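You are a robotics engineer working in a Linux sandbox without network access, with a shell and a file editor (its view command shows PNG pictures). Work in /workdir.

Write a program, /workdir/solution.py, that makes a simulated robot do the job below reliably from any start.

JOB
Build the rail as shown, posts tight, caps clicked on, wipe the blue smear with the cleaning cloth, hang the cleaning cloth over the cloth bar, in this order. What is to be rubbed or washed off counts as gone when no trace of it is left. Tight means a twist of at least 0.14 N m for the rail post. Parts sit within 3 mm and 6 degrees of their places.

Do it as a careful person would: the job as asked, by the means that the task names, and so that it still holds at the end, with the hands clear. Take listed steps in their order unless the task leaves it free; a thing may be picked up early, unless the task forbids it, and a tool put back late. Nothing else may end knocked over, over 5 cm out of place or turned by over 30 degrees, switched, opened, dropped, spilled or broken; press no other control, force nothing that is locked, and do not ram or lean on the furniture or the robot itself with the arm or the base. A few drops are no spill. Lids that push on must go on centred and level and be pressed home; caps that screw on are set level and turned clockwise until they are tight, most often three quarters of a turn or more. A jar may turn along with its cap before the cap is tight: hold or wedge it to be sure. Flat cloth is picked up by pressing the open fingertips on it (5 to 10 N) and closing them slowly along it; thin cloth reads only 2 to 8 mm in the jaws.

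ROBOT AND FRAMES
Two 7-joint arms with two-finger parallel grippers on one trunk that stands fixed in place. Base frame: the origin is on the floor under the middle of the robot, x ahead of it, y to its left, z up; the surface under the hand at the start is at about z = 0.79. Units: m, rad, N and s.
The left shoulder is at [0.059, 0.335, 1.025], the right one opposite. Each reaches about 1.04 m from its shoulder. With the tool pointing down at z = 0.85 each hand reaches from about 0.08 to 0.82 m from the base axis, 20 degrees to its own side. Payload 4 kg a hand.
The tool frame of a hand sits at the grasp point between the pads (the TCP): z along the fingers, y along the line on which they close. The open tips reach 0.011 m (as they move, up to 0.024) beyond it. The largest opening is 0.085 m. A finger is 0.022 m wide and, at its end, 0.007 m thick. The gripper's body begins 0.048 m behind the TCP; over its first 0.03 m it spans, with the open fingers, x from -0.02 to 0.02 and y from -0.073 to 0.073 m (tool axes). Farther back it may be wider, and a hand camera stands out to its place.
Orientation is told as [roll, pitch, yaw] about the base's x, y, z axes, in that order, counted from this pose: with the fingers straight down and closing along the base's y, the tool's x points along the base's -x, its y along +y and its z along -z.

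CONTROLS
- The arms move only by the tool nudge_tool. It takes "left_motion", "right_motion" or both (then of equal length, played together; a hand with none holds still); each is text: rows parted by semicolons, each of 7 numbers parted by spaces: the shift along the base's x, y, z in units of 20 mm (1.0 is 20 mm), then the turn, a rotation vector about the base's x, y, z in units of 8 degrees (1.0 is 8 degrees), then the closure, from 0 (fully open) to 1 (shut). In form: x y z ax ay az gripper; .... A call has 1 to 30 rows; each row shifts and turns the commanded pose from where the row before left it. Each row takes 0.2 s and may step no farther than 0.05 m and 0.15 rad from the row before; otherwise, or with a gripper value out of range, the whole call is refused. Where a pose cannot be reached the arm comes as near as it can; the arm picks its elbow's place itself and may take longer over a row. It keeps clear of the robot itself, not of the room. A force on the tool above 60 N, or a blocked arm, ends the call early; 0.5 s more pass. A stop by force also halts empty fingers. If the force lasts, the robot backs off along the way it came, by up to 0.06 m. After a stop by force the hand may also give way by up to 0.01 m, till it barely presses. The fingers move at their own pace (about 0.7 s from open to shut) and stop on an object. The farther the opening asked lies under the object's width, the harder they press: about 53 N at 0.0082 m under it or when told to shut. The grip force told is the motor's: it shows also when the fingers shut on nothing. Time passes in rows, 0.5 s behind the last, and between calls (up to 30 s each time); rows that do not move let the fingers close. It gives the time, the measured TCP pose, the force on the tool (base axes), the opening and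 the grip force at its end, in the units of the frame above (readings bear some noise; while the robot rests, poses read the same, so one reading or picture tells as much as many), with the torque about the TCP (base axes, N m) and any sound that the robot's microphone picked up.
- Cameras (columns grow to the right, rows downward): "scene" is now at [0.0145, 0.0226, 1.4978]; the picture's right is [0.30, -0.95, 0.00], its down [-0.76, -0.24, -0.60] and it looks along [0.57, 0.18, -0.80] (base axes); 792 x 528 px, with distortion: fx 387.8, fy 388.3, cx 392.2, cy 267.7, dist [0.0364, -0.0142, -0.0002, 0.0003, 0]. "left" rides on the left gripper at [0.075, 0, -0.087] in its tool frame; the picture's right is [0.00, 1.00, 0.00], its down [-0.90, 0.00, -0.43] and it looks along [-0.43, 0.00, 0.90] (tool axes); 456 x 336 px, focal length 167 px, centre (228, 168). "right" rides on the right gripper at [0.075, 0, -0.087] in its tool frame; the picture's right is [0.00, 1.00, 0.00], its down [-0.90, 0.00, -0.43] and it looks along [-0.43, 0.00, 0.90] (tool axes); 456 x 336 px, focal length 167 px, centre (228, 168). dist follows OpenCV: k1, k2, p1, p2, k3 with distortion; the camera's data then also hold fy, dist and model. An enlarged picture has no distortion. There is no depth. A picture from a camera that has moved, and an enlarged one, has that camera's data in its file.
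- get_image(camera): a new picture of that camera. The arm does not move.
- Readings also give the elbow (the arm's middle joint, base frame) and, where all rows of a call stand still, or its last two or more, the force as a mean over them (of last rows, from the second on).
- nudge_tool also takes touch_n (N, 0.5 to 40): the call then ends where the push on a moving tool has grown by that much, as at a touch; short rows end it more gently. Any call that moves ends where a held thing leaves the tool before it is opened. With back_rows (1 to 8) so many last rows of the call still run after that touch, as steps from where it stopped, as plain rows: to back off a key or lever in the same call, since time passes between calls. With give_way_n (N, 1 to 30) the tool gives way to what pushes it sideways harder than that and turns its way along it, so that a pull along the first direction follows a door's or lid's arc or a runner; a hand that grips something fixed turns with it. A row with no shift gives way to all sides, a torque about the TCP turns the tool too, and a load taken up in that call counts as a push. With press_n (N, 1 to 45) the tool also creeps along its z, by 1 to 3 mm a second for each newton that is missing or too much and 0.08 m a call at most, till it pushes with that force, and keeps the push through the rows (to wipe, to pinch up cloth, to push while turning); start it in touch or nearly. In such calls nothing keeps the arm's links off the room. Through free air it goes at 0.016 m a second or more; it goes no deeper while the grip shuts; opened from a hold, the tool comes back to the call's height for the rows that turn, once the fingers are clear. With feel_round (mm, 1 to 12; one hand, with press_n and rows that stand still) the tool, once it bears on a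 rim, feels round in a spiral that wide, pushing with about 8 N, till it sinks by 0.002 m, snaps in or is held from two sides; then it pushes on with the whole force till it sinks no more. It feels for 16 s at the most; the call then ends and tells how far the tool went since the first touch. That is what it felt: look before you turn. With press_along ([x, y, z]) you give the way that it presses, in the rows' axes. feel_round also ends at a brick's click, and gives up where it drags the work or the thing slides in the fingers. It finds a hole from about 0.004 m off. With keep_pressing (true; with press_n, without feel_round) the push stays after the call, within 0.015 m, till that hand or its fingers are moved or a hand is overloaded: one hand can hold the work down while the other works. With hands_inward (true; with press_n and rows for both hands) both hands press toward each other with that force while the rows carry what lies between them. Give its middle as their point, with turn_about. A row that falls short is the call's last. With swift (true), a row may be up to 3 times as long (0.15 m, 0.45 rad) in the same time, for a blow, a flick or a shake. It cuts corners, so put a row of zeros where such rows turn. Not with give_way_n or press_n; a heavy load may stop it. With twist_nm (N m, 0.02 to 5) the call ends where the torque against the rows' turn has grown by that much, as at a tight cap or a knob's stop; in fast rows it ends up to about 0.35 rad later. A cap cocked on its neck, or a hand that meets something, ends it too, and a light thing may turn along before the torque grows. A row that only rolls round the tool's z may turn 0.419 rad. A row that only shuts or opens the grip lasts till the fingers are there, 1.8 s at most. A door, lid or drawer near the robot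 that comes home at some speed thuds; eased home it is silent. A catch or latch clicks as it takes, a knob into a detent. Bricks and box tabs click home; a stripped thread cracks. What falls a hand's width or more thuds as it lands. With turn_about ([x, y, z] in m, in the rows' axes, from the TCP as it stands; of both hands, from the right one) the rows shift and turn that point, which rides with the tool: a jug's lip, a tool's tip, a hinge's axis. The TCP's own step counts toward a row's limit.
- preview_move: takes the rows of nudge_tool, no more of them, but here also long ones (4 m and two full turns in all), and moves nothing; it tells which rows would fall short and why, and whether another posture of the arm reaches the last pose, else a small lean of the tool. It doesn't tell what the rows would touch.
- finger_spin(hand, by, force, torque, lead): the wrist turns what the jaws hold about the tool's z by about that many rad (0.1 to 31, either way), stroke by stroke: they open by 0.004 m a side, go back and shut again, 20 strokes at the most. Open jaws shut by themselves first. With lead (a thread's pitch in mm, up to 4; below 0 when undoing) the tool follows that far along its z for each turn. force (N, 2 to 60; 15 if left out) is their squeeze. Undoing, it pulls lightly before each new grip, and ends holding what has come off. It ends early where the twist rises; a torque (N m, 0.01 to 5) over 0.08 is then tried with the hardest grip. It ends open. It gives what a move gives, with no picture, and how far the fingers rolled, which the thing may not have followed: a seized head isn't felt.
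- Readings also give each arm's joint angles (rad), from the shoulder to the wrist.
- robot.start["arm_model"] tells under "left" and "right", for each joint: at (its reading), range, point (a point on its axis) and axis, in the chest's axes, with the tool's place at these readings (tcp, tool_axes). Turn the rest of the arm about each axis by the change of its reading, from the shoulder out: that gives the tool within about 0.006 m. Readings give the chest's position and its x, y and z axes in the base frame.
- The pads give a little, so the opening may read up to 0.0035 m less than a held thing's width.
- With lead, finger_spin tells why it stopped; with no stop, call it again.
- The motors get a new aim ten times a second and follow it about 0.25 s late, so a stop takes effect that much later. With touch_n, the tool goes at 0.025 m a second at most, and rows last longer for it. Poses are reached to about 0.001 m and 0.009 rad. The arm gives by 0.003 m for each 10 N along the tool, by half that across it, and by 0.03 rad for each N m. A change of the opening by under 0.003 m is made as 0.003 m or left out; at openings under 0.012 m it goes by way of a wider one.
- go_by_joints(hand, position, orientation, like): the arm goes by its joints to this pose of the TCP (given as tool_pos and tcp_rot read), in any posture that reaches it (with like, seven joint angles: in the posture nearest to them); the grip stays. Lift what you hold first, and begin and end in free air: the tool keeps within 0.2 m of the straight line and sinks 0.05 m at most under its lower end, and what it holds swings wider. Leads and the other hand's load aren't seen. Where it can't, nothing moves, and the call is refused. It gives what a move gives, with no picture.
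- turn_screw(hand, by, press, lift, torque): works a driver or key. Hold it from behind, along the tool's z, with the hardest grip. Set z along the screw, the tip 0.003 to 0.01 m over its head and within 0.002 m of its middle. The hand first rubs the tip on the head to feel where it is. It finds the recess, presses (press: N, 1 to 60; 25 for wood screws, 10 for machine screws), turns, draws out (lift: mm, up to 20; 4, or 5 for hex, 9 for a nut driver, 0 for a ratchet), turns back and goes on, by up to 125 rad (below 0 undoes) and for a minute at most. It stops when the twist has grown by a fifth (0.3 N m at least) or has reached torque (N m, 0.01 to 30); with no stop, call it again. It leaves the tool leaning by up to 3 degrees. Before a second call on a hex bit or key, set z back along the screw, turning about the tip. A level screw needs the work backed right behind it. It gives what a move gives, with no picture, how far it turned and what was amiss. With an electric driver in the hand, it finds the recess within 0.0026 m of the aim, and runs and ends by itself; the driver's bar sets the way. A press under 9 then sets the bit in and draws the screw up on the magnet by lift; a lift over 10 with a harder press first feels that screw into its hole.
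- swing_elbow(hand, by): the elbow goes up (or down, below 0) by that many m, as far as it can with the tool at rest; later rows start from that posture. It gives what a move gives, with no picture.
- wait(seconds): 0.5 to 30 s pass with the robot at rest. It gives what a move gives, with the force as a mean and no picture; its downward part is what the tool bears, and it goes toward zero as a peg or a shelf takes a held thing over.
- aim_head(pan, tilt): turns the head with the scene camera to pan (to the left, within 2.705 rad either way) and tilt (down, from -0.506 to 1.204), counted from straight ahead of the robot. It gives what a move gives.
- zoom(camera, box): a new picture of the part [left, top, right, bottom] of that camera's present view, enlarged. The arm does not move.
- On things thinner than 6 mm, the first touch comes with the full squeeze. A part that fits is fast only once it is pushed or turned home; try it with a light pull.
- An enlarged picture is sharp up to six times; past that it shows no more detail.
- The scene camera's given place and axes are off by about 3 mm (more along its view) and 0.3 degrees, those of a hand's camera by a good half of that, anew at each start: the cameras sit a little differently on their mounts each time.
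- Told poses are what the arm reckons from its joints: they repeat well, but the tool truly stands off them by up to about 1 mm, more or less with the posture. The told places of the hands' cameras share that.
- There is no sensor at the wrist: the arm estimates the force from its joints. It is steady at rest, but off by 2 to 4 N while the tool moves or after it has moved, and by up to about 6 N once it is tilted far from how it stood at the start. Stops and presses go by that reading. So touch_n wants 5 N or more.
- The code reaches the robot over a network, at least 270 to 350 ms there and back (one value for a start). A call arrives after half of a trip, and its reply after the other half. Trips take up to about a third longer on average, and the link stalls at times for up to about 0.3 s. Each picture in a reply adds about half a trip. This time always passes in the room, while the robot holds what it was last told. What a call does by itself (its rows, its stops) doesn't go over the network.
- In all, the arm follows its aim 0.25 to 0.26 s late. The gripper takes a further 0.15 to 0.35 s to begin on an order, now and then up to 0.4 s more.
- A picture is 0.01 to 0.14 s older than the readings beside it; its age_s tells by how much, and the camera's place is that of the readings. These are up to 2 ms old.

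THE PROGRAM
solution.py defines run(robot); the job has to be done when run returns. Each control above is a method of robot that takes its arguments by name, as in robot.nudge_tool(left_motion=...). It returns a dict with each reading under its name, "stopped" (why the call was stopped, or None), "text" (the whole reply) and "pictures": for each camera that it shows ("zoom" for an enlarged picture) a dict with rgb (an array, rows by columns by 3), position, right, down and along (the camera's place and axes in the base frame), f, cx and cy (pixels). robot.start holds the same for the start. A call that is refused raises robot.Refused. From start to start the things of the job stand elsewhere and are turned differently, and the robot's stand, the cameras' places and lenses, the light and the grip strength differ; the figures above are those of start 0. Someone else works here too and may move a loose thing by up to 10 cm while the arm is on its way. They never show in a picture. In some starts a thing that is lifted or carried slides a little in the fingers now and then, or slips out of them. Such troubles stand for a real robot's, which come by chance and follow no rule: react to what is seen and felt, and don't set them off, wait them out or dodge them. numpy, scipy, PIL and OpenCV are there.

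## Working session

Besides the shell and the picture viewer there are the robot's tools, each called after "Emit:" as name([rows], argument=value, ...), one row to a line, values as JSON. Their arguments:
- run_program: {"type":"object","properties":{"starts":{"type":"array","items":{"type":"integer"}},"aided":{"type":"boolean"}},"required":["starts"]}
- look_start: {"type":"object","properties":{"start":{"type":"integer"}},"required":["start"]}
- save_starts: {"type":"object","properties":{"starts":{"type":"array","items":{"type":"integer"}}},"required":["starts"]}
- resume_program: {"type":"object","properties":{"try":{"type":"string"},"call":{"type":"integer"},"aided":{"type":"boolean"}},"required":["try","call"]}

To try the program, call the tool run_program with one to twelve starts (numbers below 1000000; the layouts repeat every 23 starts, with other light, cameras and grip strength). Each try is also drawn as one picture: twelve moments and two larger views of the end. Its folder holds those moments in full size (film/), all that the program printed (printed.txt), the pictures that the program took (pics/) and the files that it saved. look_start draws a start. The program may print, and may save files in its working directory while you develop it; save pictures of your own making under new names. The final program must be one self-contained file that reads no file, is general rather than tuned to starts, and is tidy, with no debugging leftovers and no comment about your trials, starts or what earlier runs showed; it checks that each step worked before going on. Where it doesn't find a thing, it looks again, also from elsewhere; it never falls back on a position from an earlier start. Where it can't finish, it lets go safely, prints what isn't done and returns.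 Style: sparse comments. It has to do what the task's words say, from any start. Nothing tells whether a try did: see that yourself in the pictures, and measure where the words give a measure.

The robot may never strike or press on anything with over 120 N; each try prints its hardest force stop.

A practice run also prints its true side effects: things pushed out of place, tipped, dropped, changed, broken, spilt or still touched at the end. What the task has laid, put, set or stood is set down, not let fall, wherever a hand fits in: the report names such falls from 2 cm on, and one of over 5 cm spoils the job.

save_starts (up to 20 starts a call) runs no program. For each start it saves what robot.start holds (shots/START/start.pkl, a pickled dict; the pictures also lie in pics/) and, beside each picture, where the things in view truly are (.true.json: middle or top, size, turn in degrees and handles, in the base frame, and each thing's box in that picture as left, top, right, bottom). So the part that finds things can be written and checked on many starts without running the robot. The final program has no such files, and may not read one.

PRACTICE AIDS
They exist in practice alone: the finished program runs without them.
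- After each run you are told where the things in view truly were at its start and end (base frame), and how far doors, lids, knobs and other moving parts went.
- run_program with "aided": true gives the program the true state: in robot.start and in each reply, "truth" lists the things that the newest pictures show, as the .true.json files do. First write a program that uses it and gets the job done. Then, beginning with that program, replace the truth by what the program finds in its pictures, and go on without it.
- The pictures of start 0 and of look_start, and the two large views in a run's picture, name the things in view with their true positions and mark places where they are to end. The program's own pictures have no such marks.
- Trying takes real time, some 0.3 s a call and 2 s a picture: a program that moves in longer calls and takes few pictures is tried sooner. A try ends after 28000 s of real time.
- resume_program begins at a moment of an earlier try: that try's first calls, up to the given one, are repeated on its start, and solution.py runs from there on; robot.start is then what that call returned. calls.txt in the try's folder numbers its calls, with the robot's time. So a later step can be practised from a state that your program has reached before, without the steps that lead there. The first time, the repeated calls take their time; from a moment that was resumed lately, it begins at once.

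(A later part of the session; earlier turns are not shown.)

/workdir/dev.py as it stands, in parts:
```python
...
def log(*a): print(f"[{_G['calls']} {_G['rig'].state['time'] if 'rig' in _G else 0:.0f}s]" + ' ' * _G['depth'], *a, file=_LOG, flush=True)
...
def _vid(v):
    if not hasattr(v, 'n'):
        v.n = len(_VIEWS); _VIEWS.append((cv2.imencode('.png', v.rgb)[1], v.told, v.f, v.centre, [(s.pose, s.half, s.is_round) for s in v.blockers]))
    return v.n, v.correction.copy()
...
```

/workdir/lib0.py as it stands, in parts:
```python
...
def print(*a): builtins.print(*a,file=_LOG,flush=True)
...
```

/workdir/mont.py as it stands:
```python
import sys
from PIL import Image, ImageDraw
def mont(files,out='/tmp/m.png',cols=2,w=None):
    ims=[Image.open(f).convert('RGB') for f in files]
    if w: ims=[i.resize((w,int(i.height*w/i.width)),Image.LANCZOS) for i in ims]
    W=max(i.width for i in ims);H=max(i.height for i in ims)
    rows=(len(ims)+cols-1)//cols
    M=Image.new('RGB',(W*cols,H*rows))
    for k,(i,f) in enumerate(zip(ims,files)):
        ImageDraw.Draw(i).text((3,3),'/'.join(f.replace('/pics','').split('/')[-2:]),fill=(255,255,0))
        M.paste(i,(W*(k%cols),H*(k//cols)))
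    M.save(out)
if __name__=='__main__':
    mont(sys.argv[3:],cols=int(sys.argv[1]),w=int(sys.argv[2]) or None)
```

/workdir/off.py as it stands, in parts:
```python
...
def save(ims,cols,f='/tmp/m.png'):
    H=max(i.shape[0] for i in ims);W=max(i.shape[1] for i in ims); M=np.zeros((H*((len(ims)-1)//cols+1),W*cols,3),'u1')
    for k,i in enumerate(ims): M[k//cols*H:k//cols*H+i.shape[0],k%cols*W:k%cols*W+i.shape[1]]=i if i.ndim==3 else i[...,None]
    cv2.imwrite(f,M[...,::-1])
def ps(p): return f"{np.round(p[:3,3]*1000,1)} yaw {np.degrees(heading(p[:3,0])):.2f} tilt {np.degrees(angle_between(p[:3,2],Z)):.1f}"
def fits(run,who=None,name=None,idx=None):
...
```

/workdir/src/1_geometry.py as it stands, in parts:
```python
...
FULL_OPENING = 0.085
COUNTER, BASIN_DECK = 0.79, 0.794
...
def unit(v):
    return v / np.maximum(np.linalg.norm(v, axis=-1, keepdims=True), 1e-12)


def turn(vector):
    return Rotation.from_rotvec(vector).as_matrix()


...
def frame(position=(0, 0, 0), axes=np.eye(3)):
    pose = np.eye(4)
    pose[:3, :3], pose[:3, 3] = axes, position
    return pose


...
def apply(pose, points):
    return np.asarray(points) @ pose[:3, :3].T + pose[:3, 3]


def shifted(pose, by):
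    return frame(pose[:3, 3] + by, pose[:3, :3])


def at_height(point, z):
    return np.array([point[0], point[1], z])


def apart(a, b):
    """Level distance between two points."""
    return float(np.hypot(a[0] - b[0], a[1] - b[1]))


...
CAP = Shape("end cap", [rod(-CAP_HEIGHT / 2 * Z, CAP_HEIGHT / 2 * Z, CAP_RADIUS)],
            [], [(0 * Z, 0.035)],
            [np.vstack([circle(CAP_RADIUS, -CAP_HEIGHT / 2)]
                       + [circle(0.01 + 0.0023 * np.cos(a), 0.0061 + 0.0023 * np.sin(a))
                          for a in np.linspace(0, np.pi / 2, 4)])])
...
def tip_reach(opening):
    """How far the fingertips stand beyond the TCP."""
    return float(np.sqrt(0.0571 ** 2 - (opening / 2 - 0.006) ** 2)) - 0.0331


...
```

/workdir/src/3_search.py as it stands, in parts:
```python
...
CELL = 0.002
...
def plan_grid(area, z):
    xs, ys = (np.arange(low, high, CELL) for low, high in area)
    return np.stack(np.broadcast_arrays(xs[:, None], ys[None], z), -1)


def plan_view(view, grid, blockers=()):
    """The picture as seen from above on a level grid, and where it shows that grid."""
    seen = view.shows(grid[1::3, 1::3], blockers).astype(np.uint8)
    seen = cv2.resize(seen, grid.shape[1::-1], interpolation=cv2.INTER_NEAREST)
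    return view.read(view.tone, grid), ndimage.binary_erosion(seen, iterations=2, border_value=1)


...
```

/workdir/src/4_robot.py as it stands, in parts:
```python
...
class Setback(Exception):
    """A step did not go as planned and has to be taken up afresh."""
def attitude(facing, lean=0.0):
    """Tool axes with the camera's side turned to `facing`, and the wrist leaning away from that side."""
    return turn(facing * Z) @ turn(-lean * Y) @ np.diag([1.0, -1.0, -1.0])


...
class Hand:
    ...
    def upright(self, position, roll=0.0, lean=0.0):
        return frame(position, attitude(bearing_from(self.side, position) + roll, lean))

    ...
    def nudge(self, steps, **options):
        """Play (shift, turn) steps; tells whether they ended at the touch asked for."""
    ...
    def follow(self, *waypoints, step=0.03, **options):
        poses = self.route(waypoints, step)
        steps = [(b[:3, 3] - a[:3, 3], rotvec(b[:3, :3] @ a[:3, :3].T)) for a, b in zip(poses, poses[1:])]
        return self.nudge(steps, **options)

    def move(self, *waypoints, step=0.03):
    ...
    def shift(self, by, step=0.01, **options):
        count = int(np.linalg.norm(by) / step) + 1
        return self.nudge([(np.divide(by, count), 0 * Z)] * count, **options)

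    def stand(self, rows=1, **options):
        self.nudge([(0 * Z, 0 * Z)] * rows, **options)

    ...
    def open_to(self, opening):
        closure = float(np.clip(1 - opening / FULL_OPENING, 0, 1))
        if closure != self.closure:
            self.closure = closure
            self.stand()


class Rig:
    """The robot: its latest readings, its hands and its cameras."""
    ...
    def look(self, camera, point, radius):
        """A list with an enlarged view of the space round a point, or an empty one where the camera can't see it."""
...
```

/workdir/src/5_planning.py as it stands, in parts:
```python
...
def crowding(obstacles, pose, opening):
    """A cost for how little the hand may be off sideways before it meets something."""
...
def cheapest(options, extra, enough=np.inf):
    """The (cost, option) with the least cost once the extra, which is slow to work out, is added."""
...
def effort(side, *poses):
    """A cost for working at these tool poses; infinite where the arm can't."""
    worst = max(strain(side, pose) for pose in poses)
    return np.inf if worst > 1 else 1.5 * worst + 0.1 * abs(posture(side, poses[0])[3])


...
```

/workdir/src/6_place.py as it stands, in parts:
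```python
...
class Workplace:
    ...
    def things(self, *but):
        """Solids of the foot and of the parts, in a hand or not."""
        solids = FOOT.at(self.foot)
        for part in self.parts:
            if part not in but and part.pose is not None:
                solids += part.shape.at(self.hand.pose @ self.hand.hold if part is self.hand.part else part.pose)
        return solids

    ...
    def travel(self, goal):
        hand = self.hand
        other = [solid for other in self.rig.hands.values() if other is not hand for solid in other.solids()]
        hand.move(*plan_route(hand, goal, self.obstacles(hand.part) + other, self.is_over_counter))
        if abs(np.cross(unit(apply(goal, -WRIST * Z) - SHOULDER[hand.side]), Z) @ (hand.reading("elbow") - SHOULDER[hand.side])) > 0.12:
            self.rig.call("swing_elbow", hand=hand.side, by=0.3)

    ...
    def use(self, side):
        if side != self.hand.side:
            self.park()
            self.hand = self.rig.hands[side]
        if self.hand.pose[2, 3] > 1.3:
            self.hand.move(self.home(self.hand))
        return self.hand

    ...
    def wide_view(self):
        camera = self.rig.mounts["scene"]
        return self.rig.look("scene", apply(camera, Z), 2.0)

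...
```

Emit:
run_program(starts=[2,4,9,13,17,19], aided=true)

```text
start 2: the program ran to its end; ended at 39 s after 18 calls; force stops 0; side effects: none; picture: runs/016_start2/film.png
truly, at the start (base frame, m): rail foot middle [0.417, -0.119, 0.804], turned -94.0 degrees; cloth bar middle [0.33, 0.36, 0.814], turned -90.0 degrees; drip tray middle [0.394, 0.36, 0.807], turned -90.0 degrees; rail post middle [0.458, 0.29, 0.899], turned -90.0 degrees; end cap middle [0.481, 0.452, 0.806], turned -4.0 degrees; rail post middle [0.458, 0.22, 0.899], turned -90.0 degrees; end cap middle [0.463, 0.174, 0.806], turned 149.0 degrees; cleaning cloth middle [0.764, -0.451, 0.808], its own corners [[0.797, -0.463, 0.801], [0.784, -0.487, 0.812], [0.721, -0.475, 0.81], [0.714, -0.462, 0.798]], 15% lying open; blue smear middle [0.655, -0.435, 0.794], turned -90.0 degrees; parts board middle [0.4, 0.36, 0.801], turned -90.0 degrees
truly, at the end (base frame, m): rail foot middle [0.417, -0.119, 0.804], turned -94.0 degrees; cloth bar middle [0.33, 0.36, 0.814], turned -90.0 degrees; drip tray middle [0.394, 0.36, 0.807], turned -90.0 degrees; rail post middle [0.458, 0.29, 0.899], turned -90.0 degrees; end cap middle [0.481, 0.452, 0.806], turned -4.0 degrees; rail post middle [0.458, 0.22, 0.899], turned -90.0 degrees; end cap middle [0.463, 0.174, 0.806], turned 149.0 degrees; cleaning cloth middle [0.764, -0.451, 0.808], its own corners [[0.797, -0.463, 0.801], [0.784, -0.487, 0.812], [0.721, -0.475, 0.81], [0.714, -0.462, 0.798]], 15% lying open; blue smear middle [0.655, -0.435, 0.794], turned -90.0 degrees; toothbrush middle [0.932, -0.526, 0.891], turned 56.0 degrees; paper cup middle [0.947, -0.504, 0.858], turned -90.0 degrees; parts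 board middle [0.4, 0.36, 0.801], turned -90.0 degrees; sponge middle [0.6, 0.485, 0.806]; tap lever middle [0.926, -0.113, 0.922], turned to -0.0 degrees (shut 0.0, open 24.0)
truly, parts that move: right mirror door turns from 0 (shut) to 105 (open) degrees: 0 at the start, 0 to 0 on the way, 0 at the end; tap lever turns from 0 (shut) to 24 (open) degrees: -0 at the start, -0 to -0 on the way, -0 at the end

start 4: the program ran to its end; ended at 38 s after 18 calls; force stops 0; side effects: none; picture: runs/016_start4/film.png
truly, at the start (base frame, m): rail foot middle [0.455, 0.046, 0.804], turned 87.0 degrees; cloth bar middle [0.38, 0.51, 0.814], turned -90.0 degrees; drip tray middle [0.441, 0.413, 0.807], turned 87.0 degrees; rail post middle [0.508, 0.44, 0.899], turned -90.0 degrees; end cap middle [0.335, 0.567, 0.798], turned -67.0 degrees; rail post middle [0.508, 0.37, 0.899], turned -90.0 degrees; end cap middle [0.509, 0.624, 0.806], turned 54.0 degrees; cleaning cloth middle [0.814, -0.301, 0.808], its own corners [[0.847, -0.313, 0.801], [0.834, -0.337, 0.812], [0.771, -0.325, 0.81], [0.764, -0.312, 0.798]], 15% lying open; blue smear middle [0.705, -0.285, 0.794], turned -90.0 degrees; parts board middle [0.45, 0.51, 0.801], turned -90.0 degrees
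truly, at the end (base frame, m): rail foot middle [0.455, 0.046, 0.804], turned 87.0 degrees; cloth bar middle [0.38, 0.51, 0.814], turned -90.0 degrees; drip tray middle [0.441, 0.413, 0.807], turned 87.0 degrees; rail post middle [0.508, 0.44, 0.899], turned -90.0 degrees; end cap middle [0.335, 0.567, 0.798], turned -67.0 degrees; rail post middle [0.508, 0.37, 0.899], turned -90.0 degrees; end cap middle [0.509, 0.624, 0.806], turned 54.0 degrees; cleaning cloth middle [0.814, -0.301, 0.808], its own corners [[0.847, -0.313, 0.801], [0.834, -0.337, 0.812], [0.771, -0.325, 0.81], [0.764, -0.312, 0.798]], 15% lying open; blue smear middle [0.705, -0.285, 0.794], turned -90.0 degrees; toothbrush middle [0.982, -0.376, 0.891], turned 56.0 degrees; paper cup middle [0.998, -0.354, 0.858], turned -90.0 degrees; parts board middle [0.45, 0.51, 0.801], turned -90.0 degrees; tap lever middle [0.976, 0.037, 0.922], turned to -0.0 degrees (shut 0.0, open 24.0)
truly, parts that move: tap lever turns from 0 (shut) to 24 (open) degrees: -0 at the start, -0 to -0 on the way, -0 at the end

start 9: the program ran to its end; ended at 39 s after 18 calls; force stops 0; side effects: none; picture: runs/016_start9/film.png
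truly, at the start (base frame, m): rail foot middle [0.389, -0.057, 0.804], turned -94.0 degrees; cloth bar middle [0.33, 0.41, 0.814], turned -90.0 degrees; drip tray middle [0.394, 0.41, 0.807], turned -90.0 degrees; rail post middle [0.458, 0.34, 0.899], turned -90.0 degrees; end cap middle [0.452, 0.561, 0.806], turned 96.0 degrees; rail post middle [0.458, 0.27, 0.899], turned -90.0 degrees; end cap middle [0.514, 0.475, 0.798], turned -31.0 degrees; cleaning cloth middle [0.764, -0.401, 0.808], its own corners [[0.797, -0.413, 0.801], [0.784, -0.437, 0.812], [0.721, -0.425, 0.81], [0.714, -0.412, 0.798]], 15% lying open; blue smear middle [0.655, -0.385, 0.794], turned -90.0 degrees; parts board middle [0.4, 0.41, 0.801], turned -90.0 degrees
truly, at the end (base frame, m): rail foot middle [0.389, -0.057, 0.804], turned -94.0 degrees; cloth bar middle [0.33, 0.41, 0.814], turned -90.0 degrees; drip tray middle [0.394, 0.41, 0.807], turned -90.0 degrees; rail post middle [0.458, 0.34, 0.899], turned -90.0 degrees; end cap middle [0.452, 0.561, 0.806], turned 96.0 degrees; rail post middle [0.458, 0.27, 0.899], turned -90.0 degrees; end cap middle [0.514, 0.475, 0.798], turned -31.0 degrees; cleaning cloth middle [0.764, -0.401, 0.808], its own corners [[0.797, -0.413, 0.801], [0.784, -0.437, 0.812], [0.721, -0.425, 0.81], [0.714, -0.412, 0.798]], 15% lying open; blue smear middle [0.655, -0.385, 0.794], turned -90.0 degrees; toothbrush middle [0.932, -0.476, 0.891], turned 56.0 degrees; paper cup middle [0.947, -0.454, 0.858], turned -90.0 degrees; parts board middle [0.4, 0.41, 0.801], turned -90.0 degrees; sponge middle [0.6, 0.535, 0.806]; tap lever middle [0.926, -0.063, 0.922], turned to -0.0 degrees (shut 0.0, open 24.0)
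truly, parts that move: right mirror door turns from 0 (shut) to 105 (open) degrees: 0 at the start, 0 to 0 on the way, 0 at the end; tap lever turns from 0 (shut) to 24 (open) degrees: -0 at the start, -0 to -0 on the way, -0 at the end; tap swivel turns from -45 (shut) to 45 (open) degrees: -0 at the start, -0 to -0 on the way, -0 at the end

start 13: the program ran to its end; ended at 39 s after 18 calls; force stops 0; side effects: none; picture: runs/016_start13/film.png
truly, at the start (base frame, m): rail foot middle [0.386, -0.073, 0.804], turned -105.0 degrees; cloth bar middle [0.333, 0.411, 0.814], turned -91.0 degrees; drip tray middle [0.397, 0.41, 0.807], turned -91.0 degrees; rail post middle [0.46, 0.339, 0.899], turned -91.0 degrees; end cap middle [0.49, 0.222, 0.806], turned -10.0 degrees; rail post middle [0.459, 0.269, 0.899], turned -91.0 degrees; end cap middle [0.391, 0.247, 0.806], turned -80.0 degrees; cleaning cloth middle [0.764, -0.401, 0.808], its own corners [[0.797, -0.413, 0.801], [0.784, -0.437, 0.812], [0.721, -0.425, 0.81], [0.714, -0.412, 0.798]], 15% lying open; blue smear middle [0.655, -0.385, 0.794], turned -90.0 degrees; parts board middle [0.403, 0.41, 0.801], turned -91.0 degrees
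truly, at the end (base frame, m): rail foot middle [0.386, -0.073, 0.804], turned -105.0 degrees; cloth bar middle [0.333, 0.411, 0.814], turned -91.0 degrees; drip tray middle [0.397, 0.41, 0.807], turned -91.0 degrees; rail post middle [0.46, 0.339, 0.899], turned -91.0 degrees; end cap middle [0.49, 0.222, 0.806], turned -10.0 degrees; rail post middle [0.459, 0.269, 0.899], turned -91.0 degrees; end cap middle [0.391, 0.247, 0.806], turned -80.0 degrees; cleaning cloth middle [0.764, -0.401, 0.808], its own corners [[0.797, -0.413, 0.801], [0.784, -0.437, 0.812], [0.721, -0.425, 0.81], [0.714, -0.412, 0.798]], 15% lying open; blue smear middle [0.655, -0.385, 0.794], turned -90.0 degrees; toothbrush middle [0.932, -0.476, 0.891], turned 56.0 degrees; paper cup middle [0.947, -0.454, 0.858], turned -90.0 degrees; parts board middle [0.403, 0.41, 0.801], turned -91.0 degrees; tap lever middle [0.926, -0.063, 0.922], turned to -0.0 degrees (shut 0.0, open 24.0); sponge middle [0.6, 0.535, 0.806]
truly, parts that move: tap lever turns from 0 (shut) to 24 (open) degrees: -0 at the start, -0 to -0 on the way, -0 at the end

start 17: the program ran to its end; ended at 38 s after 18 calls; force stops 0; side effects: none; picture: runs/016_start17/film.png
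truly, at the start (base frame, m): rail foot middle [0.513, 0.053, 0.804], turned -80.0 degrees; cloth bar middle [0.419, 0.508, 0.814], turned -88.0 degrees; drip tray middle [0.483, 0.509, 0.807], turned -88.0 degrees; rail post middle [0.549, 0.441, 0.899], turned -88.0 degrees; end cap middle [0.556, 0.61, 0.806], turned -68.0 degrees; rail post middle [0.551, 0.371, 0.899], turned -88.0 degrees; end cap middle [0.557, 0.5, 0.806], turned 62.0 degrees; cleaning cloth middle [0.864, -0.301, 0.808], its own corners [[0.897, -0.313, 0.801], [0.884, -0.337, 0.812], [0.821, -0.325, 0.81], [0.814, -0.311, 0.798]], 15% lying open; blue smear middle [0.755, -0.285, 0.794], turned -90.0 degrees; parts board middle [0.489, 0.51, 0.801], turned -88.0 degrees; leaflet middle [0.505, 0.945, 0.923], turned -90.0 degrees
truly, at the end (base frame, m): rail foot middle [0.513, 0.053, 0.804], turned -80.0 degrees; cloth bar middle [0.419, 0.508, 0.814], turned -88.0 degrees; drip tray middle [0.483, 0.509, 0.807], turned -88.0 degrees; rail post middle [0.549, 0.441, 0.899], turned -88.0 degrees; end cap middle [0.556, 0.61, 0.806], turned -68.0 degrees; rail post middle [0.551, 0.371, 0.899], turned -88.0 degrees; end cap middle [0.557, 0.5, 0.806], turned 62.0 degrees; cleaning cloth middle [0.864, -0.301, 0.808], its own corners [[0.897, -0.313, 0.801], [0.884, -0.337, 0.812], [0.821, -0.325, 0.81], [0.814, -0.311, 0.798]], 15% lying open; blue smear middle [0.755, -0.285, 0.794], turned -90.0 degrees; paper cup middle [1.048, -0.353, 0.858], turned -90.0 degrees; parts board middle [0.489, 0.51, 0.801], turned -88.0 degrees; tap lever middle [1.026, 0.037, 0.922], turned to -0.0 degrees (shut 0.0, open 24.0)
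truly, parts that move: tap lever turns from 0 (shut) to 24 (open) degrees: -0 at the start, -0 to -0 on the way, -0 at the end

start 19: the program ran to its end; ended at 39 s after 18 calls; force stops 0; side effects: none; picture: runs/016_start19/film.png
truly, at the start (base frame, m): rail foot middle [0.419, -0.016, 0.804], turned 84.0 degrees; cloth bar middle [0.319, 0.46, 0.814], turned -88.0 degrees; drip tray middle [0.383, 0.461, 0.807], turned -88.0 degrees; rail post middle [0.449, 0.393, 0.899], turned -88.0 degrees; end cap middle [0.499, 0.462, 0.798], turned 164.0 degrees; rail post middle [0.451, 0.323, 0.899], turned -88.0 degrees; end cap middle [0.454, 0.616, 0.806], turned 133.0 degrees; cleaning cloth middle [0.764, -0.351, 0.808], its own corners [[0.797, -0.363, 0.801], [0.784, -0.387, 0.812], [0.721, -0.375, 0.81], [0.714, -0.362, 0.798]], 15% lying open; blue smear middle [0.655, -0.335, 0.794], turned -90.0 degrees; parts board middle [0.389, 0.462, 0.801], turned -88.0 degrees
truly, at the end (base frame, m): rail foot middle [0.419, -0.016, 0.804], turned 84.0 degrees; cloth bar middle [0.319, 0.46, 0.814], turned -88.0 degrees; drip tray middle [0.383, 0.461, 0.807], turned -88.0 degrees; rail post middle [0.449, 0.393, 0.899], turned -88.0 degrees; end cap middle [0.499, 0.462, 0.798], turned 164.0 degrees; rail post middle [0.451, 0.323, 0.899], turned -88.0 degrees; end cap middle [0.454, 0.616, 0.806], turned 133.0 degrees; cleaning cloth middle [0.764, -0.351, 0.808], its own corners [[0.797, -0.363, 0.801], [0.784, -0.387, 0.812], [0.721, -0.375, 0.81], [0.714, -0.362, 0.798]], 15% lying open; blue smear middle [0.655, -0.335, 0.794], turned -90.0 degrees; toothbrush middle [0.932, -0.426, 0.891], turned 56.0 degrees;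 paper cup middle [0.947, -0.404, 0.858], turned -90.0 degrees; parts board middle [0.389, 0.462, 0.801], turned -88.0 degrees; tap lever middle [0.926, -0.013, 0.922], turned to -0.0 degrees (shut 0.0, open 24.0)
truly, parts that move: right mirror door turns from 0 (shut) to 105 (open) degrees: 0 at the start, 0 to 0 on the way, 0 at the end; tap lever turns from 0 (shut) to 24 (open) degrees: -0 at the start, -0 to -0 on the way, -0 at the end
```

```bash
cd /workdir && cat > t4.py <<'E'
from off import *
ims=[]
for s in (2,4,9,13,17,19):
    for f in fits(f'016_start{s}',who=('scene','hand')):
        basin=f['basin']; v=f['views'][0]
        grid=apply(basin,plan_grid(((-0.19,0.12),(-0.345,0.1)),0.015))
        im,seen=plan_view(v,grid)
        L=2*np.log(im); 
        b=cv2.GaussianBlur(L[...,2],(0,0),1.5); b-=np.median(b[seen])
        c=cv2.GaussianBlur(L[...,2]-L[...,0],(0,0),1.5); c-=np.median(c[seen])
        ims+=[(255*(im**2/255).clip(0,1)**.7).astype('u1')*seen[...,None],cv2.applyColorMap((255*(-b).clip(0,1)).astype('u1'),cv2.COLORMAP_JET)[...,::-1],cv2.applyColorMap((128+512*c).clip(0,255).astype('u1'),cv2.COLORMAP_JET)[...,::-1]]
    print(s,ps(basin))
save(ims,6)
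E
python3 t4.py; tail -3 runs/016_start17/log.txt
```

```text
2 [ 756.7 -197.3  790. ] yaw -0.40 tilt 0.0
4 [820.7 -35.3 790. ] yaw 0.57 tilt 0.0
9 [ 758.7 -147.3  790. ] yaw 0.08 tilt 0.0
13 [ 768.7 -143.3  790. ] yaw 0.57 tilt 0.0
17 [848.7 -47.3 790. ] yaw -0.40 tilt 0.0
19 [758.7 -91.3 790. ] yaw 0.08 tilt 0.0
[16 34s] ~ nudge r (419.2 -318.0 1129.9 yaw 2.7 tilt 179.6) F[ 1.   1.2 -0.2] w0.0404 g0.1 q[-0.   0.1 -0.   1.5  0.   1.6  0. ] e[ 0.1  -0.34  1.44] 
[17 37s] ~ nudge r (736.4 -290.1 954.2 yaw 0.1 tilt 165.8) F[0.7 1.  0.8] w0.0404 g0.0 q[ 0.1  0.8 -0.   1.   0.   1.1 -0.1] e[ 0.36 -0.32  1.32] 
[18 37s] FINISHED
```

View /tmp/m.png

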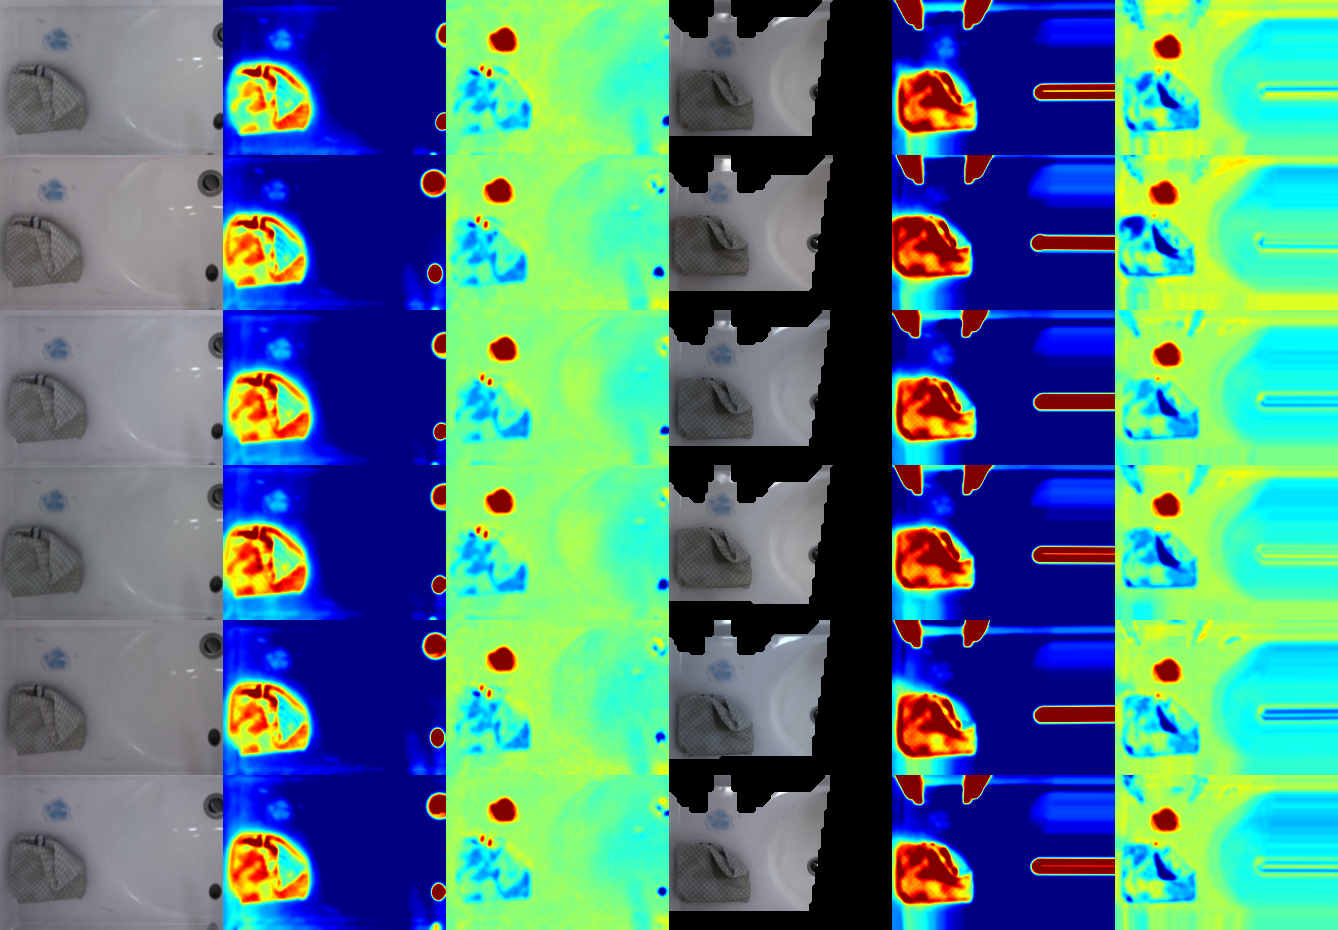

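```bash
cd /workdir && cat > src/8_cloth.py <<'E'


# ---------------------------------------------------------------- wiping, and hanging up the cloth

BASIN_INSIDE = ((-0.19, 0.12), (-0.345, 0.35))
CLOTH_THICK = 0.014
WIPE_FORCE, WIPE_OPENING, PINCH_OPENING = 10, 0.035, 0.05
CARRY_HEIGHT = 1.1


def largest_patch(mask):
    labels = ndimage.label(ndimage.binary_opening(ndimage.binary_fill_holes(mask), iterations=2))[0]
    return (labels > 0) & (labels == np.bincount(labels[labels > 0], minlength=1).argmax())


class Cleaner:
    def __init__(self, place):
        self.place, self.rig, self.hand = place, place.rig, place.rig.hands["right"]
        self.smear = self.cloth = None
        self.wiped = self.hung = False

    def basin_colours(self, views, z):
        """A level grid inside the basin, its log colours against the basin's own, and where they are seen."""
        grid = apply(self.place.basin, plan_grid(BASIN_INSIDE, z - COUNTER))
        for view in views:
            image, seen = plan_view(view, grid, self.place.things())
            if seen.sum() > 2000:
                image = cv2.GaussianBlur(2 * np.log(image), (0, 0), 1.5)
                return grid, image - np.median(image[seen], 0), seen
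        raise Setback("the basin is not to be seen")

    def cloth_in(self, views):
        grid, colours, seen = self.basin_colours(views, BASIN_DECK + CLOTH_THICK)
        blue = colours[..., 2] - np.percentile(colours[seen, 2], 65)
        points = grid[largest_patch(seen & (blue < -0.5))]
        if len(points) * CELL ** 2 < 0.004:
            raise Setback("the cleaning cloth is not to be seen")
        return points

    def blue_in(self, views, contrast):
        grid, colours, seen = self.basin_colours(views, BASIN_DECK)
        bare = ndimage.binary_erosion(seen & (colours[..., 2] > -0.5), iterations=4)
        blue = colours[..., 2] - colours[..., 0]
        return grid, bare & (blue - np.median(blue[bare]) > contrast), bare

    def reach(self, point, opening, facings=(0.0,)):
        """The easiest free tool pose with the fingertips at a point."""
        options = []
        for facing, lean in itertools.product(facings, (0.1, 0.2, 0.3, 0.4, 0.5)):
            pose = frame(point, attitude(facing, lean)) @ frame(-tip_reach(opening) * Z)
            options.append((effort("right", pose, shifted(pose, 0.06 * Z)) + lean + 0.3 * abs(facing), pose))
        obstacles = self.place.obstacles()
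        return cheapest(options, lambda pose: crowding(obstacles, pose, opening))

    def look_down(self, point):
        self.hand.open_to(WIPE_OPENING)
        self.place.travel(frame(at_height(point - 0.1 * X, 0.96), attitude(0, 0.25)))
        return self.rig.look("right", point, 0.15)

    def wipe(self):
        hand = self.hand
        views = self.rig.look("scene", self.place.basin[:3, 3], 0.3)
        if self.smear is None:
            grid, blue, _ = self.blue_in(views, 0.12)
            self.smear = grid[largest_patch(blue)]
        middle = self.smear.mean(0)
        self.place.use("right")
        cloth = self.cloth_in(self.look_down(self.cloth_in(views).mean(0) - 0.04 * X)).mean(0)
        press = self.reach(cloth, WIPE_OPENING)[1]
        self.place.travel(shifted(press, 0.045 * Z))
        hand.shift(-0.065 * Z, step=0.005, touch_n=7)
        spots = [cloth] + [middle + (x, y, 0) for x, y in
                           ((-0.012, 0), (-0.012, 0.025), (-0.012, -0.02), (0.012, -0.02), (0.012, 0.025), (0, 0))] + [cloth]
        steps = []
        for a, b in zip(spots, spots[1:]):
            count = int(apart(a, b) / 0.018) + 1
            steps += [(at_height(b - a, 0) / count, 0 * Z)] * count
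        hand.nudge(steps, press_n=WIPE_FORCE)
        hand.shift(0.05 * Z, step=0.025)
        views = self.look_down((cloth + middle) / 2)
        self.cloth = self.cloth_in(views)
        return views

    def take_cloth(self):
        hand, middle = self.hand, self.cloth.mean(0)
        away = self.cloth - middle
        corner = self.cloth[np.argmax(np.linalg.norm(away, axis=1) + away @ (0.3, 0.3, 0))]
        grip = self.reach(at_height(corner + 0.017 * unit(middle - corner), BASIN_DECK + 0.007), PINCH_OPENING)[1]
        hand.closure = 1 - PINCH_OPENING / FULL_OPENING
        self.place.travel(shifted(grip, 0.05 * Z))
        hand.follow(grip, step=0.02)
        hand.open_to(0)
        hand.follow(shifted(grip, 0.06 * Z), frame(at_height(grip[:3, 3] + (-0.09, 0.03, 0), CARRY_HEIGHT), attitude(0, 0.7)))
E
cat > d_cloth.py <<'E'
def keep(tag, views, **k):
    _FITS.append(dict(who=tag, shape=CAP.name, nsolids=1, pose=None, views=[_vid(v) for v in views], spread=None, about=None, blockers=[], out=None, q=0, **k))
def truth(rig, name): return [t for t in rig.state.get('truth', []) if t['name'] == name]
def fake(robot, foot, basin):
    place = Workplace(Rig(robot)); place.foot = foot; place.basin = basin; place.board = frame(basin[:3, 3] + (-0.365, 0.552, 0), turn(-np.pi / 2 * Z))
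    for p in place.parts: p.pose, p.seated, p.fast = place.foot @ p.seat, True, True
    return place
def dev_run(robot):
    place = fake(robot, frame((0.427, 0.052, COUNTER), turn(np.radians(-82.1) * Z)), frame((0.765, -0.042, COUNTER))); rig = place.rig
    L = rig.hands['left']; L.open_to(FULL_OPENING); L.move(frame(apply(place.foot, (-0.27, -0.03, 0.2)), attitude(-1.3, 0.7)))
    keep('ref', place.wide_view()); log([(t['name'], t['centre']) for t in rig.state['truth']])
    c = Cleaner(place); keep('wiped', c.wipe(), smear=c.smear); log(truth(rig, 'cleaning cloth'), c.cloth.mean(0))
    c.take_cloth(); H = c.hand
    keep('hang', place.wide_view()); log(truth(rig, 'cleaning cloth'))
    H.follow(frame(at_height(apply(place.foot, (0, 0.14, 0)), 1.1), attitude(0.14, 0.5)))
    H.stand(3)
    rig.look('left', H.pose[:3, 3] - 0.1 * Z, 0.16); rig.look('scene', H.pose[:3, 3] - 0.1 * Z, 0.16); log(truth(rig, 'cleaning cloth'))
E
./mk dev.py d_cloth.py
```

```text
1572 solution.py
```

Emit:
resume_program(try="015_start0", call=404, aided=true)

```text
start 0: the program ran to its end; ended at 886 s after 25 calls; force stops 0; side effects: grey cloth is still touched; picture: runs/017_start0/film.png
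truly, at the start (base frame, m): rail foot middle [0.428, 0.052, 0.804], turned -82.0 degrees; cloth bar middle [0.33, 0.51, 0.814], turned -90.0 degrees; drip tray middle [0.394, 0.51, 0.807], turned -90.0 degrees; rail post middle [0.458, 0.44, 0.899], turned -90.0 degrees; end cap middle [0.482, 0.483, 0.806], turned -96.0 degrees; rail post middle [0.458, 0.37, 0.899], turned -90.0 degrees; end cap middle [0.286, 0.539, 0.798], turned 90.0 degrees; cleaning cloth middle [0.764, -0.301, 0.808], its own corners [[0.797, -0.313, 0.801], [0.784, -0.337, 0.812], [0.721, -0.325, 0.81], [0.714, -0.312, 0.798]], 15% lying open; blue smear middle [0.655, -0.285, 0.794], turned -90.0 degrees; parts board middle [0.4, 0.51, 0.801], turned -90.0 degrees
truly, at the end (base frame, m): rail foot middle [0.427, 0.052, 0.804], turned -82.0 degrees; cloth bar middle [0.427, 0.053, 0.99], turned 98.0 degrees; drip tray middle [0.427, 0.052, 0.807], turned 98.0 degrees; rail post middle [0.402, 0.236, 0.906], turned -125.0 degrees; end cap middle [0.453, -0.132, 1.005], turned 137.0 degrees; rail post middle [0.453, -0.132, 0.906], turned -139.0 degrees; end cap middle [0.402, 0.236, 1.005], turned 5.0 degrees; cleaning cloth middle [0.548, 0.062, 1.004], its own corners [[0.596, 0.077, 0.89], [0.576, 0.07, 0.986], [0.515, 0.065, 0.975], [0.526, 0.042, 0.876]], 7% lying open; parts board middle [0.4, 0.51, 0.801], turned -90.0 degrees; tap lever middle [0.926, 0.037, 0.922], turned to -0.0 degrees (shut 0.0, open 24.0)
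truly, parts that move: right mirror door turns from 0 (shut) to 105 (open) degrees: 0 at the start, 0 to 0 on the way, 0 at the end; flip plug turns from 0 (shut) to 90 (open) degrees: 90 at the start, 90 to 90 on the way, 90 at the end; top drawer slides from 0 (shut) to 420 (open) mm: 0 at the start, 0 to 0 on the way, 0 at the end; right cupboard door turns from 0 (shut) to 100 (open) degrees: 0 at the start, 0 to 0 on the way, 0 at the end; middle drawer slides from 0 (shut) to 420 (open) mm: 0 at the start, 0 to 0 on the way, 0 at the end; tap lever turns from 0 (shut) to 24 (open) degrees: -0 at the start, -0 to -0 on the way, -0 at the end
```

```bash
cd /workdir; cut -c1-260 runs/017_start0/log.txt; ls runs/017_start0/pics | grep png | tail -9 | tr '\n' ' '; tail -8 runs/017_start0/calls.txt; python3 mont.py 3 500 $(ls runs/017_start0/pics/*zoom.png | tail -6)
```

```text
[4 841s] ~ nudge l (360.1 314.8 990.4 yaw -74.8 tilt 139.7) F[-1.1 -1.1 -3.3] w0.0850 g0.1 q[-0.9  0.2 -0.4  2.1 -0.7  1.2  2.3] e[0.1  0.4  1.44] 
[5 841s] [('rail foot', [0.427, 0.052, 0.804]), ('cloth bar', [0.427, 0.053, 0.99]), ('drip tray', [0.427, 0.052, 0.807]), ('rail post', [0.402, 0.236, 0.906]), ('end cap', [0.453, -0.132, 1.005]), ('rail post', [0.453, -0.132, 0.906]), ('end cap', [0.402, 0.2
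[6 841s] park
[7 845s]  ~ nudge l (418.9 318.3 1129.5 yaw -2.6 tilt 179.7) F[ 0.  -0.5 -0.7] w0.0850 g0.0 q[-0.2  0.1 -0.3  1.5  0.   1.6 -0. ] e[0.1  0.34 1.44] 
[8 849s] ~ nudge r (419.0 -318.1 1130.4 yaw 2.5 tilt 179.9) F[0.9 0.4 0.3] w0.0850 g0.4 q[ 0.6  0.1  0.6  1.5 -0.1  1.6  0.1] e[ 0.1  -0.31  1.44] 
[9 851s] ~ nudge r (419.1 -318.1 1130.4 yaw 2.5 tilt 179.9) F[0.6 0.8 0. ] w0.0348 g0.1 q[ 0.6  0.1  0.6  1.5 -0.1  1.6  0.1] e[ 0.1  -0.31  1.44] 
[10 854s] ~ nudge r (624.3 -305.2 959.4 yaw 0.3 tilt 165.6) F[-1.4  1.   0.8] w0.0348 g0.1 q[ 0.4  0.6  0.6  1.5 -0.4  0.9  0.3] e[ 0.27 -0.24  1.38] 
[12 857s] ~ nudge r (763.5 -314.7 874.7 yaw -0.2 tilt 162.7) F[-0.9 -0.8  0.7] w0.0348 g0.0 q[ 0.3  0.9  0.5  1.1 -0.5  0.9  0.3] e[ 0.38 -0.25  1.28] 
[13 860s] ~ nudge r (764.1 -314.2 833.6 yaw -0.2 tilt 162.6) F[-1.7  1.5  2.7] w0.0348 g0.0 q[ 0.3  1.   0.5  1.2 -0.6  0.8  0.3] e[ 0.4  -0.25  1.26] {'touch_n': 7}
[13 860s] ! stopped in row 12 (right hand): the force on the tool changed by as much as was asked; the commanded pose now lies on the row's line, as far along as 
[14 867s] ~ nudge r (763.6 -313.8 832.2 yaw -0.2 tilt 162.7) F[-2.1  1.5  3.7] w0.0351 g0.0 q[ 0.2  1.   0.5  1.2 -0.5  0.8  0.3] e[ 0.4  -0.25  1.27] {'press_n': 10}
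[15 868s] ~ nudge r (763.8 -314.0 880.2 yaw -0.2 tilt 162.7) F[-2.1  1.5  1.4] w0.0348 g0.1 q[ 0.2  0.9  0.5  1.1 -0.5  0.9  0.3] e[ 0.38 -0.26  1.28] 
[16 870s] ~ nudge r (614.1 -299.5 960.0 yaw 0.0 tilt 165.7) F[ 0.7 -1.4  0.6] w0.0348 g0.0 q[ 0.4  0.5  0.6  1.6 -0.4  0.9  0.2] e[ 0.25 -0.25  1.39] 
[17 870s] [{'name': 'cleaning cloth', 'centre': [0.762, -0.298, 0.807], 'corners': [[0.821, -0.364, 0.802], [0.819, -0.223, 0.811], [0.725, -0.242, 0.821], [0.709, -0.365, 0.806]], 'top_z': 0.847, 'own_corners': [[0.796, -0.311, 0.801], [0.784, -0.333, 0.81], 
[18 874s] ~ nudge r (801.2 -234.2 870.4 yaw -0.3 tilt 157.4) F[-0.2 -0.1  0.8] w0.0501 g0.0 q[ 0.4  1.   0.5  1.  -0.5  0.8  0.1] e[ 0.39 -0.21  1.26] 
[19 875s] ~ nudge r (801.7 -233.6 824.4 yaw 0.3 tilt 156.6) F[-1.7 -2.   7.3] w0.0501 g0.6 q[ 0.4  1.   0.5  1.1 -0.5  0.7  0.1] e[ 0.4  -0.21  1.25] 
[20 877s] ~ nudge r (801.9 -233.9 827.2 yaw 0.2 tilt 156.5) F[-0.4 -2.3  7.7] w0.0081 g52.4 q[ 0.4  1.   0.5  1.1 -0.5  0.7  0.1] e[ 0.4  -0.21  1.25] 
[21 880s] ~ nudge r (708.4 -202.7 1093.0 yaw 0.1 tilt 140.4) F[-2.5  0.4 -0.1] w0.0075 g52.6 q[ 0.7  0.5  0.7  1.4 -0.3  0.7 -0. ] e[ 0.2  -0.21  1.4 ] 
[22 880s] [{'name': 'cleaning cloth', 'centre': [0.701, -0.208, 0.995], 'corners': [[0.786, -0.232, 0.894], [0.756, -0.186, 0.887], [0.634, -0.187, 1.049], [0.664, -0.239, 0.935]], 'top_z': 1.09, 'own_corners': [[0.756, -0.186, 0.887], [0.732, -0.201, 0.98], [
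[23 883s] ~ nudge r (565.5 71.1 1100.2 yaw 7.9 tilt 151.1) F[ 1.  -1.  -0.1] w0.0075 g52.9 q[ 1.2  0.6  0.7  1.1 -0.2  1.1 -0.4] e[ 0.15 -0.12  1.38] 
[24 885s] ~ nudge r (565.5 71.1 1099.8 yaw 7.9 tilt 151.1) F[ 0.7 -0.6 -0.4] w0.0075 g52.8 q[ 1.2  0.6  0.7  1.1 -0.2  1.1 -0.4] e[ 0.15 -0.12  1.38] 
[25 885s] [{'name': 'cleaning cloth', 'centre': [0.547, 0.064, 1.004], 'corners': [[0.625, 0.056, 0.895], [0.588, 0.094, 0.891], [0.483, 0.078, 1.066], [0.51, 0.029, 0.938]], 'top_z': 1.093, 'own_corners': [[0.588, 0.094, 0.891], [0.575, 0.075, 0.986], [0.515,
[25 885s] FINISHED
450_scene.png 451_left.png 452_right.png 454_zoom.png 455_zoom.png 460_zoom.png 466_zoom.png 471_zoom.png 475_zoom.png 422 873.5 s nudge_tool
423 875.0 s nudge_tool
424 876.8 s nudge_tool
425 879.7 s nudge_tool
426 880.1 s zoom
427 883.4 s nudge_tool
428 884.9 s nudge_tool
429 885.3 s zoom
```

View /tmp/m.png

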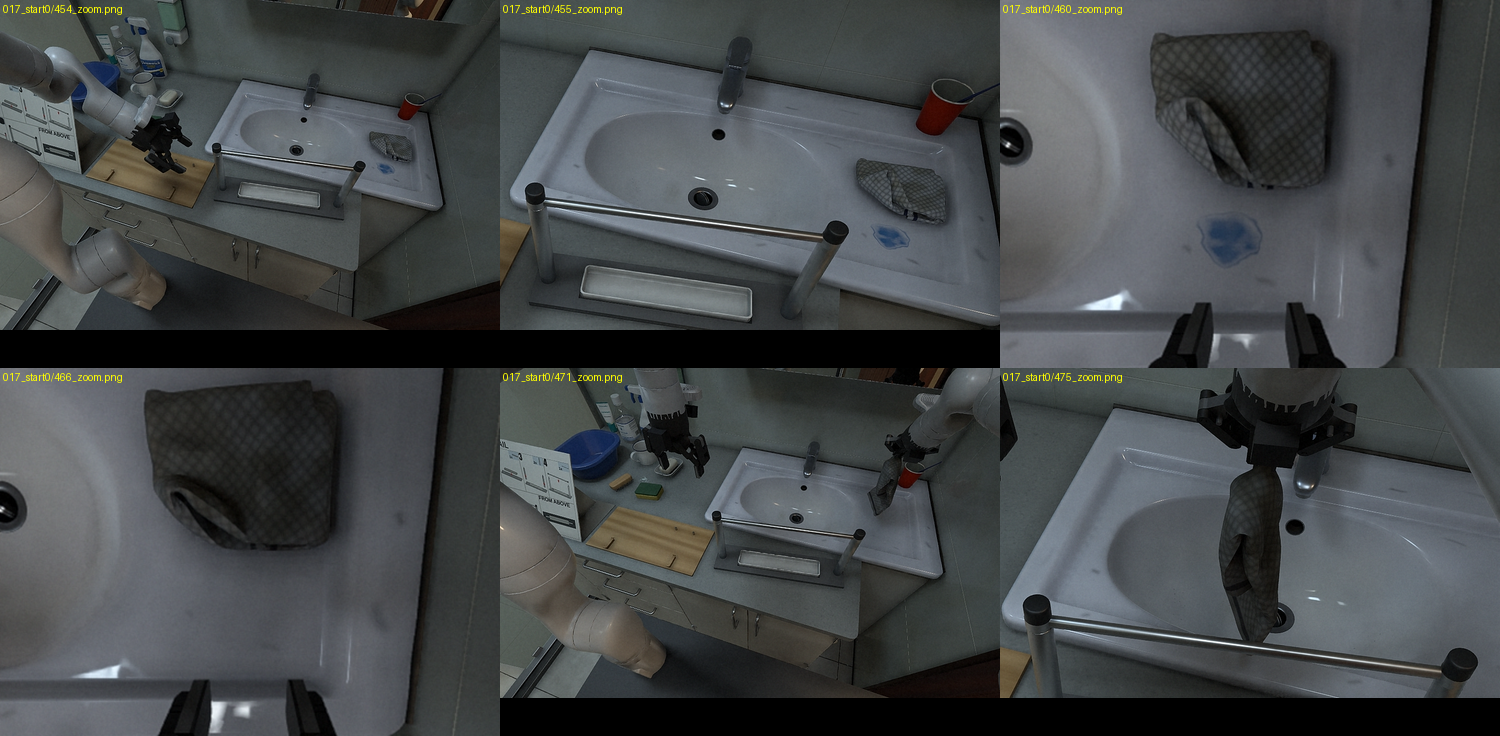

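```bash
cd /workdir && sed -i '/^def dev_run/,$d' d_cloth.py && cat d_cloth.py >> dev.py && cat > d_cloth.py <<'E'
def dev_run(robot):
    place = fake(robot, frame((0.427, 0.052, COUNTER), turn(np.radians(-82.1) * Z)), frame((0.765, -0.042, COUNTER))); rig = place.rig
    c = Cleaner(place); H = place.hand = c.hand; H.closure = 1 - 0.035 / 0.085
    L = rig.hands['left']; L.follow(frame(apply(place.foot, (-0.265, -0.06, 0.16)), attitude(-1.2, 0.9)), step=0.045)
    c.cloth = c.cloth_in(rig.look('right', (0.72, -0.3, 0.8), 0.16))
    c.take_cloth()
    B = apply(place.foot, 0.2 * Z); n = -place.foot[:3, 1]; facing = 0.14 + FACING
    def see():
        rig.look('left', B, 0.17); log([(t['centre'], t['corners']) for t in truth(rig, 'cleaning cloth')])
    H.follow(frame(B - 0.12 * n + 0.11 * Z, attitude(facing, 0.3)), step=0.04); see()
    arc = lambda a, r: frame(B + r * (np.cos(a) * Z + np.sin(a) * n), attitude(facing, 0.0)) @ frame(-0.02 * Z)
    H.follow(arc(0, R), arc(0.5, R), arc(1.0, R), arc(1.5, R), step=0.025); see()
    H.follow(arc(2.0, R), arc(2.3, R), step=0.025); see()
    H.open_to(0.035); see()
    H.follow(shifted(H.pose, 0.03 * Z + 0.02 * n), shifted(H.pose, 0.05 * Z + 0.05 * n), H.upright(np.array([0.4, -0.25, 1.1])), step=0.04); see()
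    rig.look('scene', B, 0.2)
FACING, R = np.pi / 2, 0.085
E
./mk dev.py d_cloth.py
```

```text
1579 solution.py
```

Emit:
resume_program(try="017_start0", call=421, aided=true)

```text
start 0: the program ran to its end; ended at 901 s after 15 calls; force stops 0; side effects: none; picture: runs/018_start0/film.png
truly, at the start (base frame, m): rail foot middle [0.428, 0.052, 0.804], turned -82.0 degrees; cloth bar middle [0.33, 0.51, 0.814], turned -90.0 degrees; drip tray middle [0.394, 0.51, 0.807], turned -90.0 degrees; rail post middle [0.458, 0.44, 0.899], turned -90.0 degrees; end cap middle [0.482, 0.483, 0.806], turned -96.0 degrees; rail post middle [0.458, 0.37, 0.899], turned -90.0 degrees; end cap middle [0.286, 0.539, 0.798], turned 90.0 degrees; cleaning cloth middle [0.764, -0.301, 0.808], its own corners [[0.797, -0.313, 0.801], [0.784, -0.337, 0.812], [0.721, -0.325, 0.81], [0.714, -0.312, 0.798]], 15% lying open; blue smear middle [0.655, -0.285, 0.794], turned -90.0 degrees; parts board middle [0.4, 0.51, 0.801], turned -90.0 degrees
truly, at the end (base frame, m): rail foot middle [0.427, 0.052, 0.804], turned -82.0 degrees; cloth bar middle [0.428, 0.052, 0.99], turned 98.0 degrees; drip tray middle [0.427, 0.052, 0.807], turned 98.0 degrees; rail post middle [0.402, 0.236, 0.906], turned -125.0 degrees; end cap middle [0.453, -0.132, 1.005], turned 137.0 degrees; rail post middle [0.453, -0.132, 0.906], turned -139.0 degrees; end cap middle [0.402, 0.236, 1.005], turned 5.0 degrees; cleaning cloth middle [0.417, 0.019, 0.91], its own corners [[0.43, 0.047, 0.917], [0.4, 0.044, 0.805], [0.359, -0.028, 0.794], [0.463, -0.016, 0.921]], 13% lying open; parts board middle [0.4, 0.51, 0.801], turned -90.0 degrees; sponge middle [0.6, 0.635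, 0.806]
truly, parts that move: right mirror door turns from 0 (shut) to 105 (open) degrees: 0 at the start, 0 to 0 on the way, 0 at the end; tap lever turns from 0 (shut) to 24 (open) degrees: -0 at the start, -0 to -0 on the way, -0 at the end; flip plug turns from 0 (shut) to 90 (open) degrees: 90 at the start, 90 to 90 on the way, 90 at the end
```

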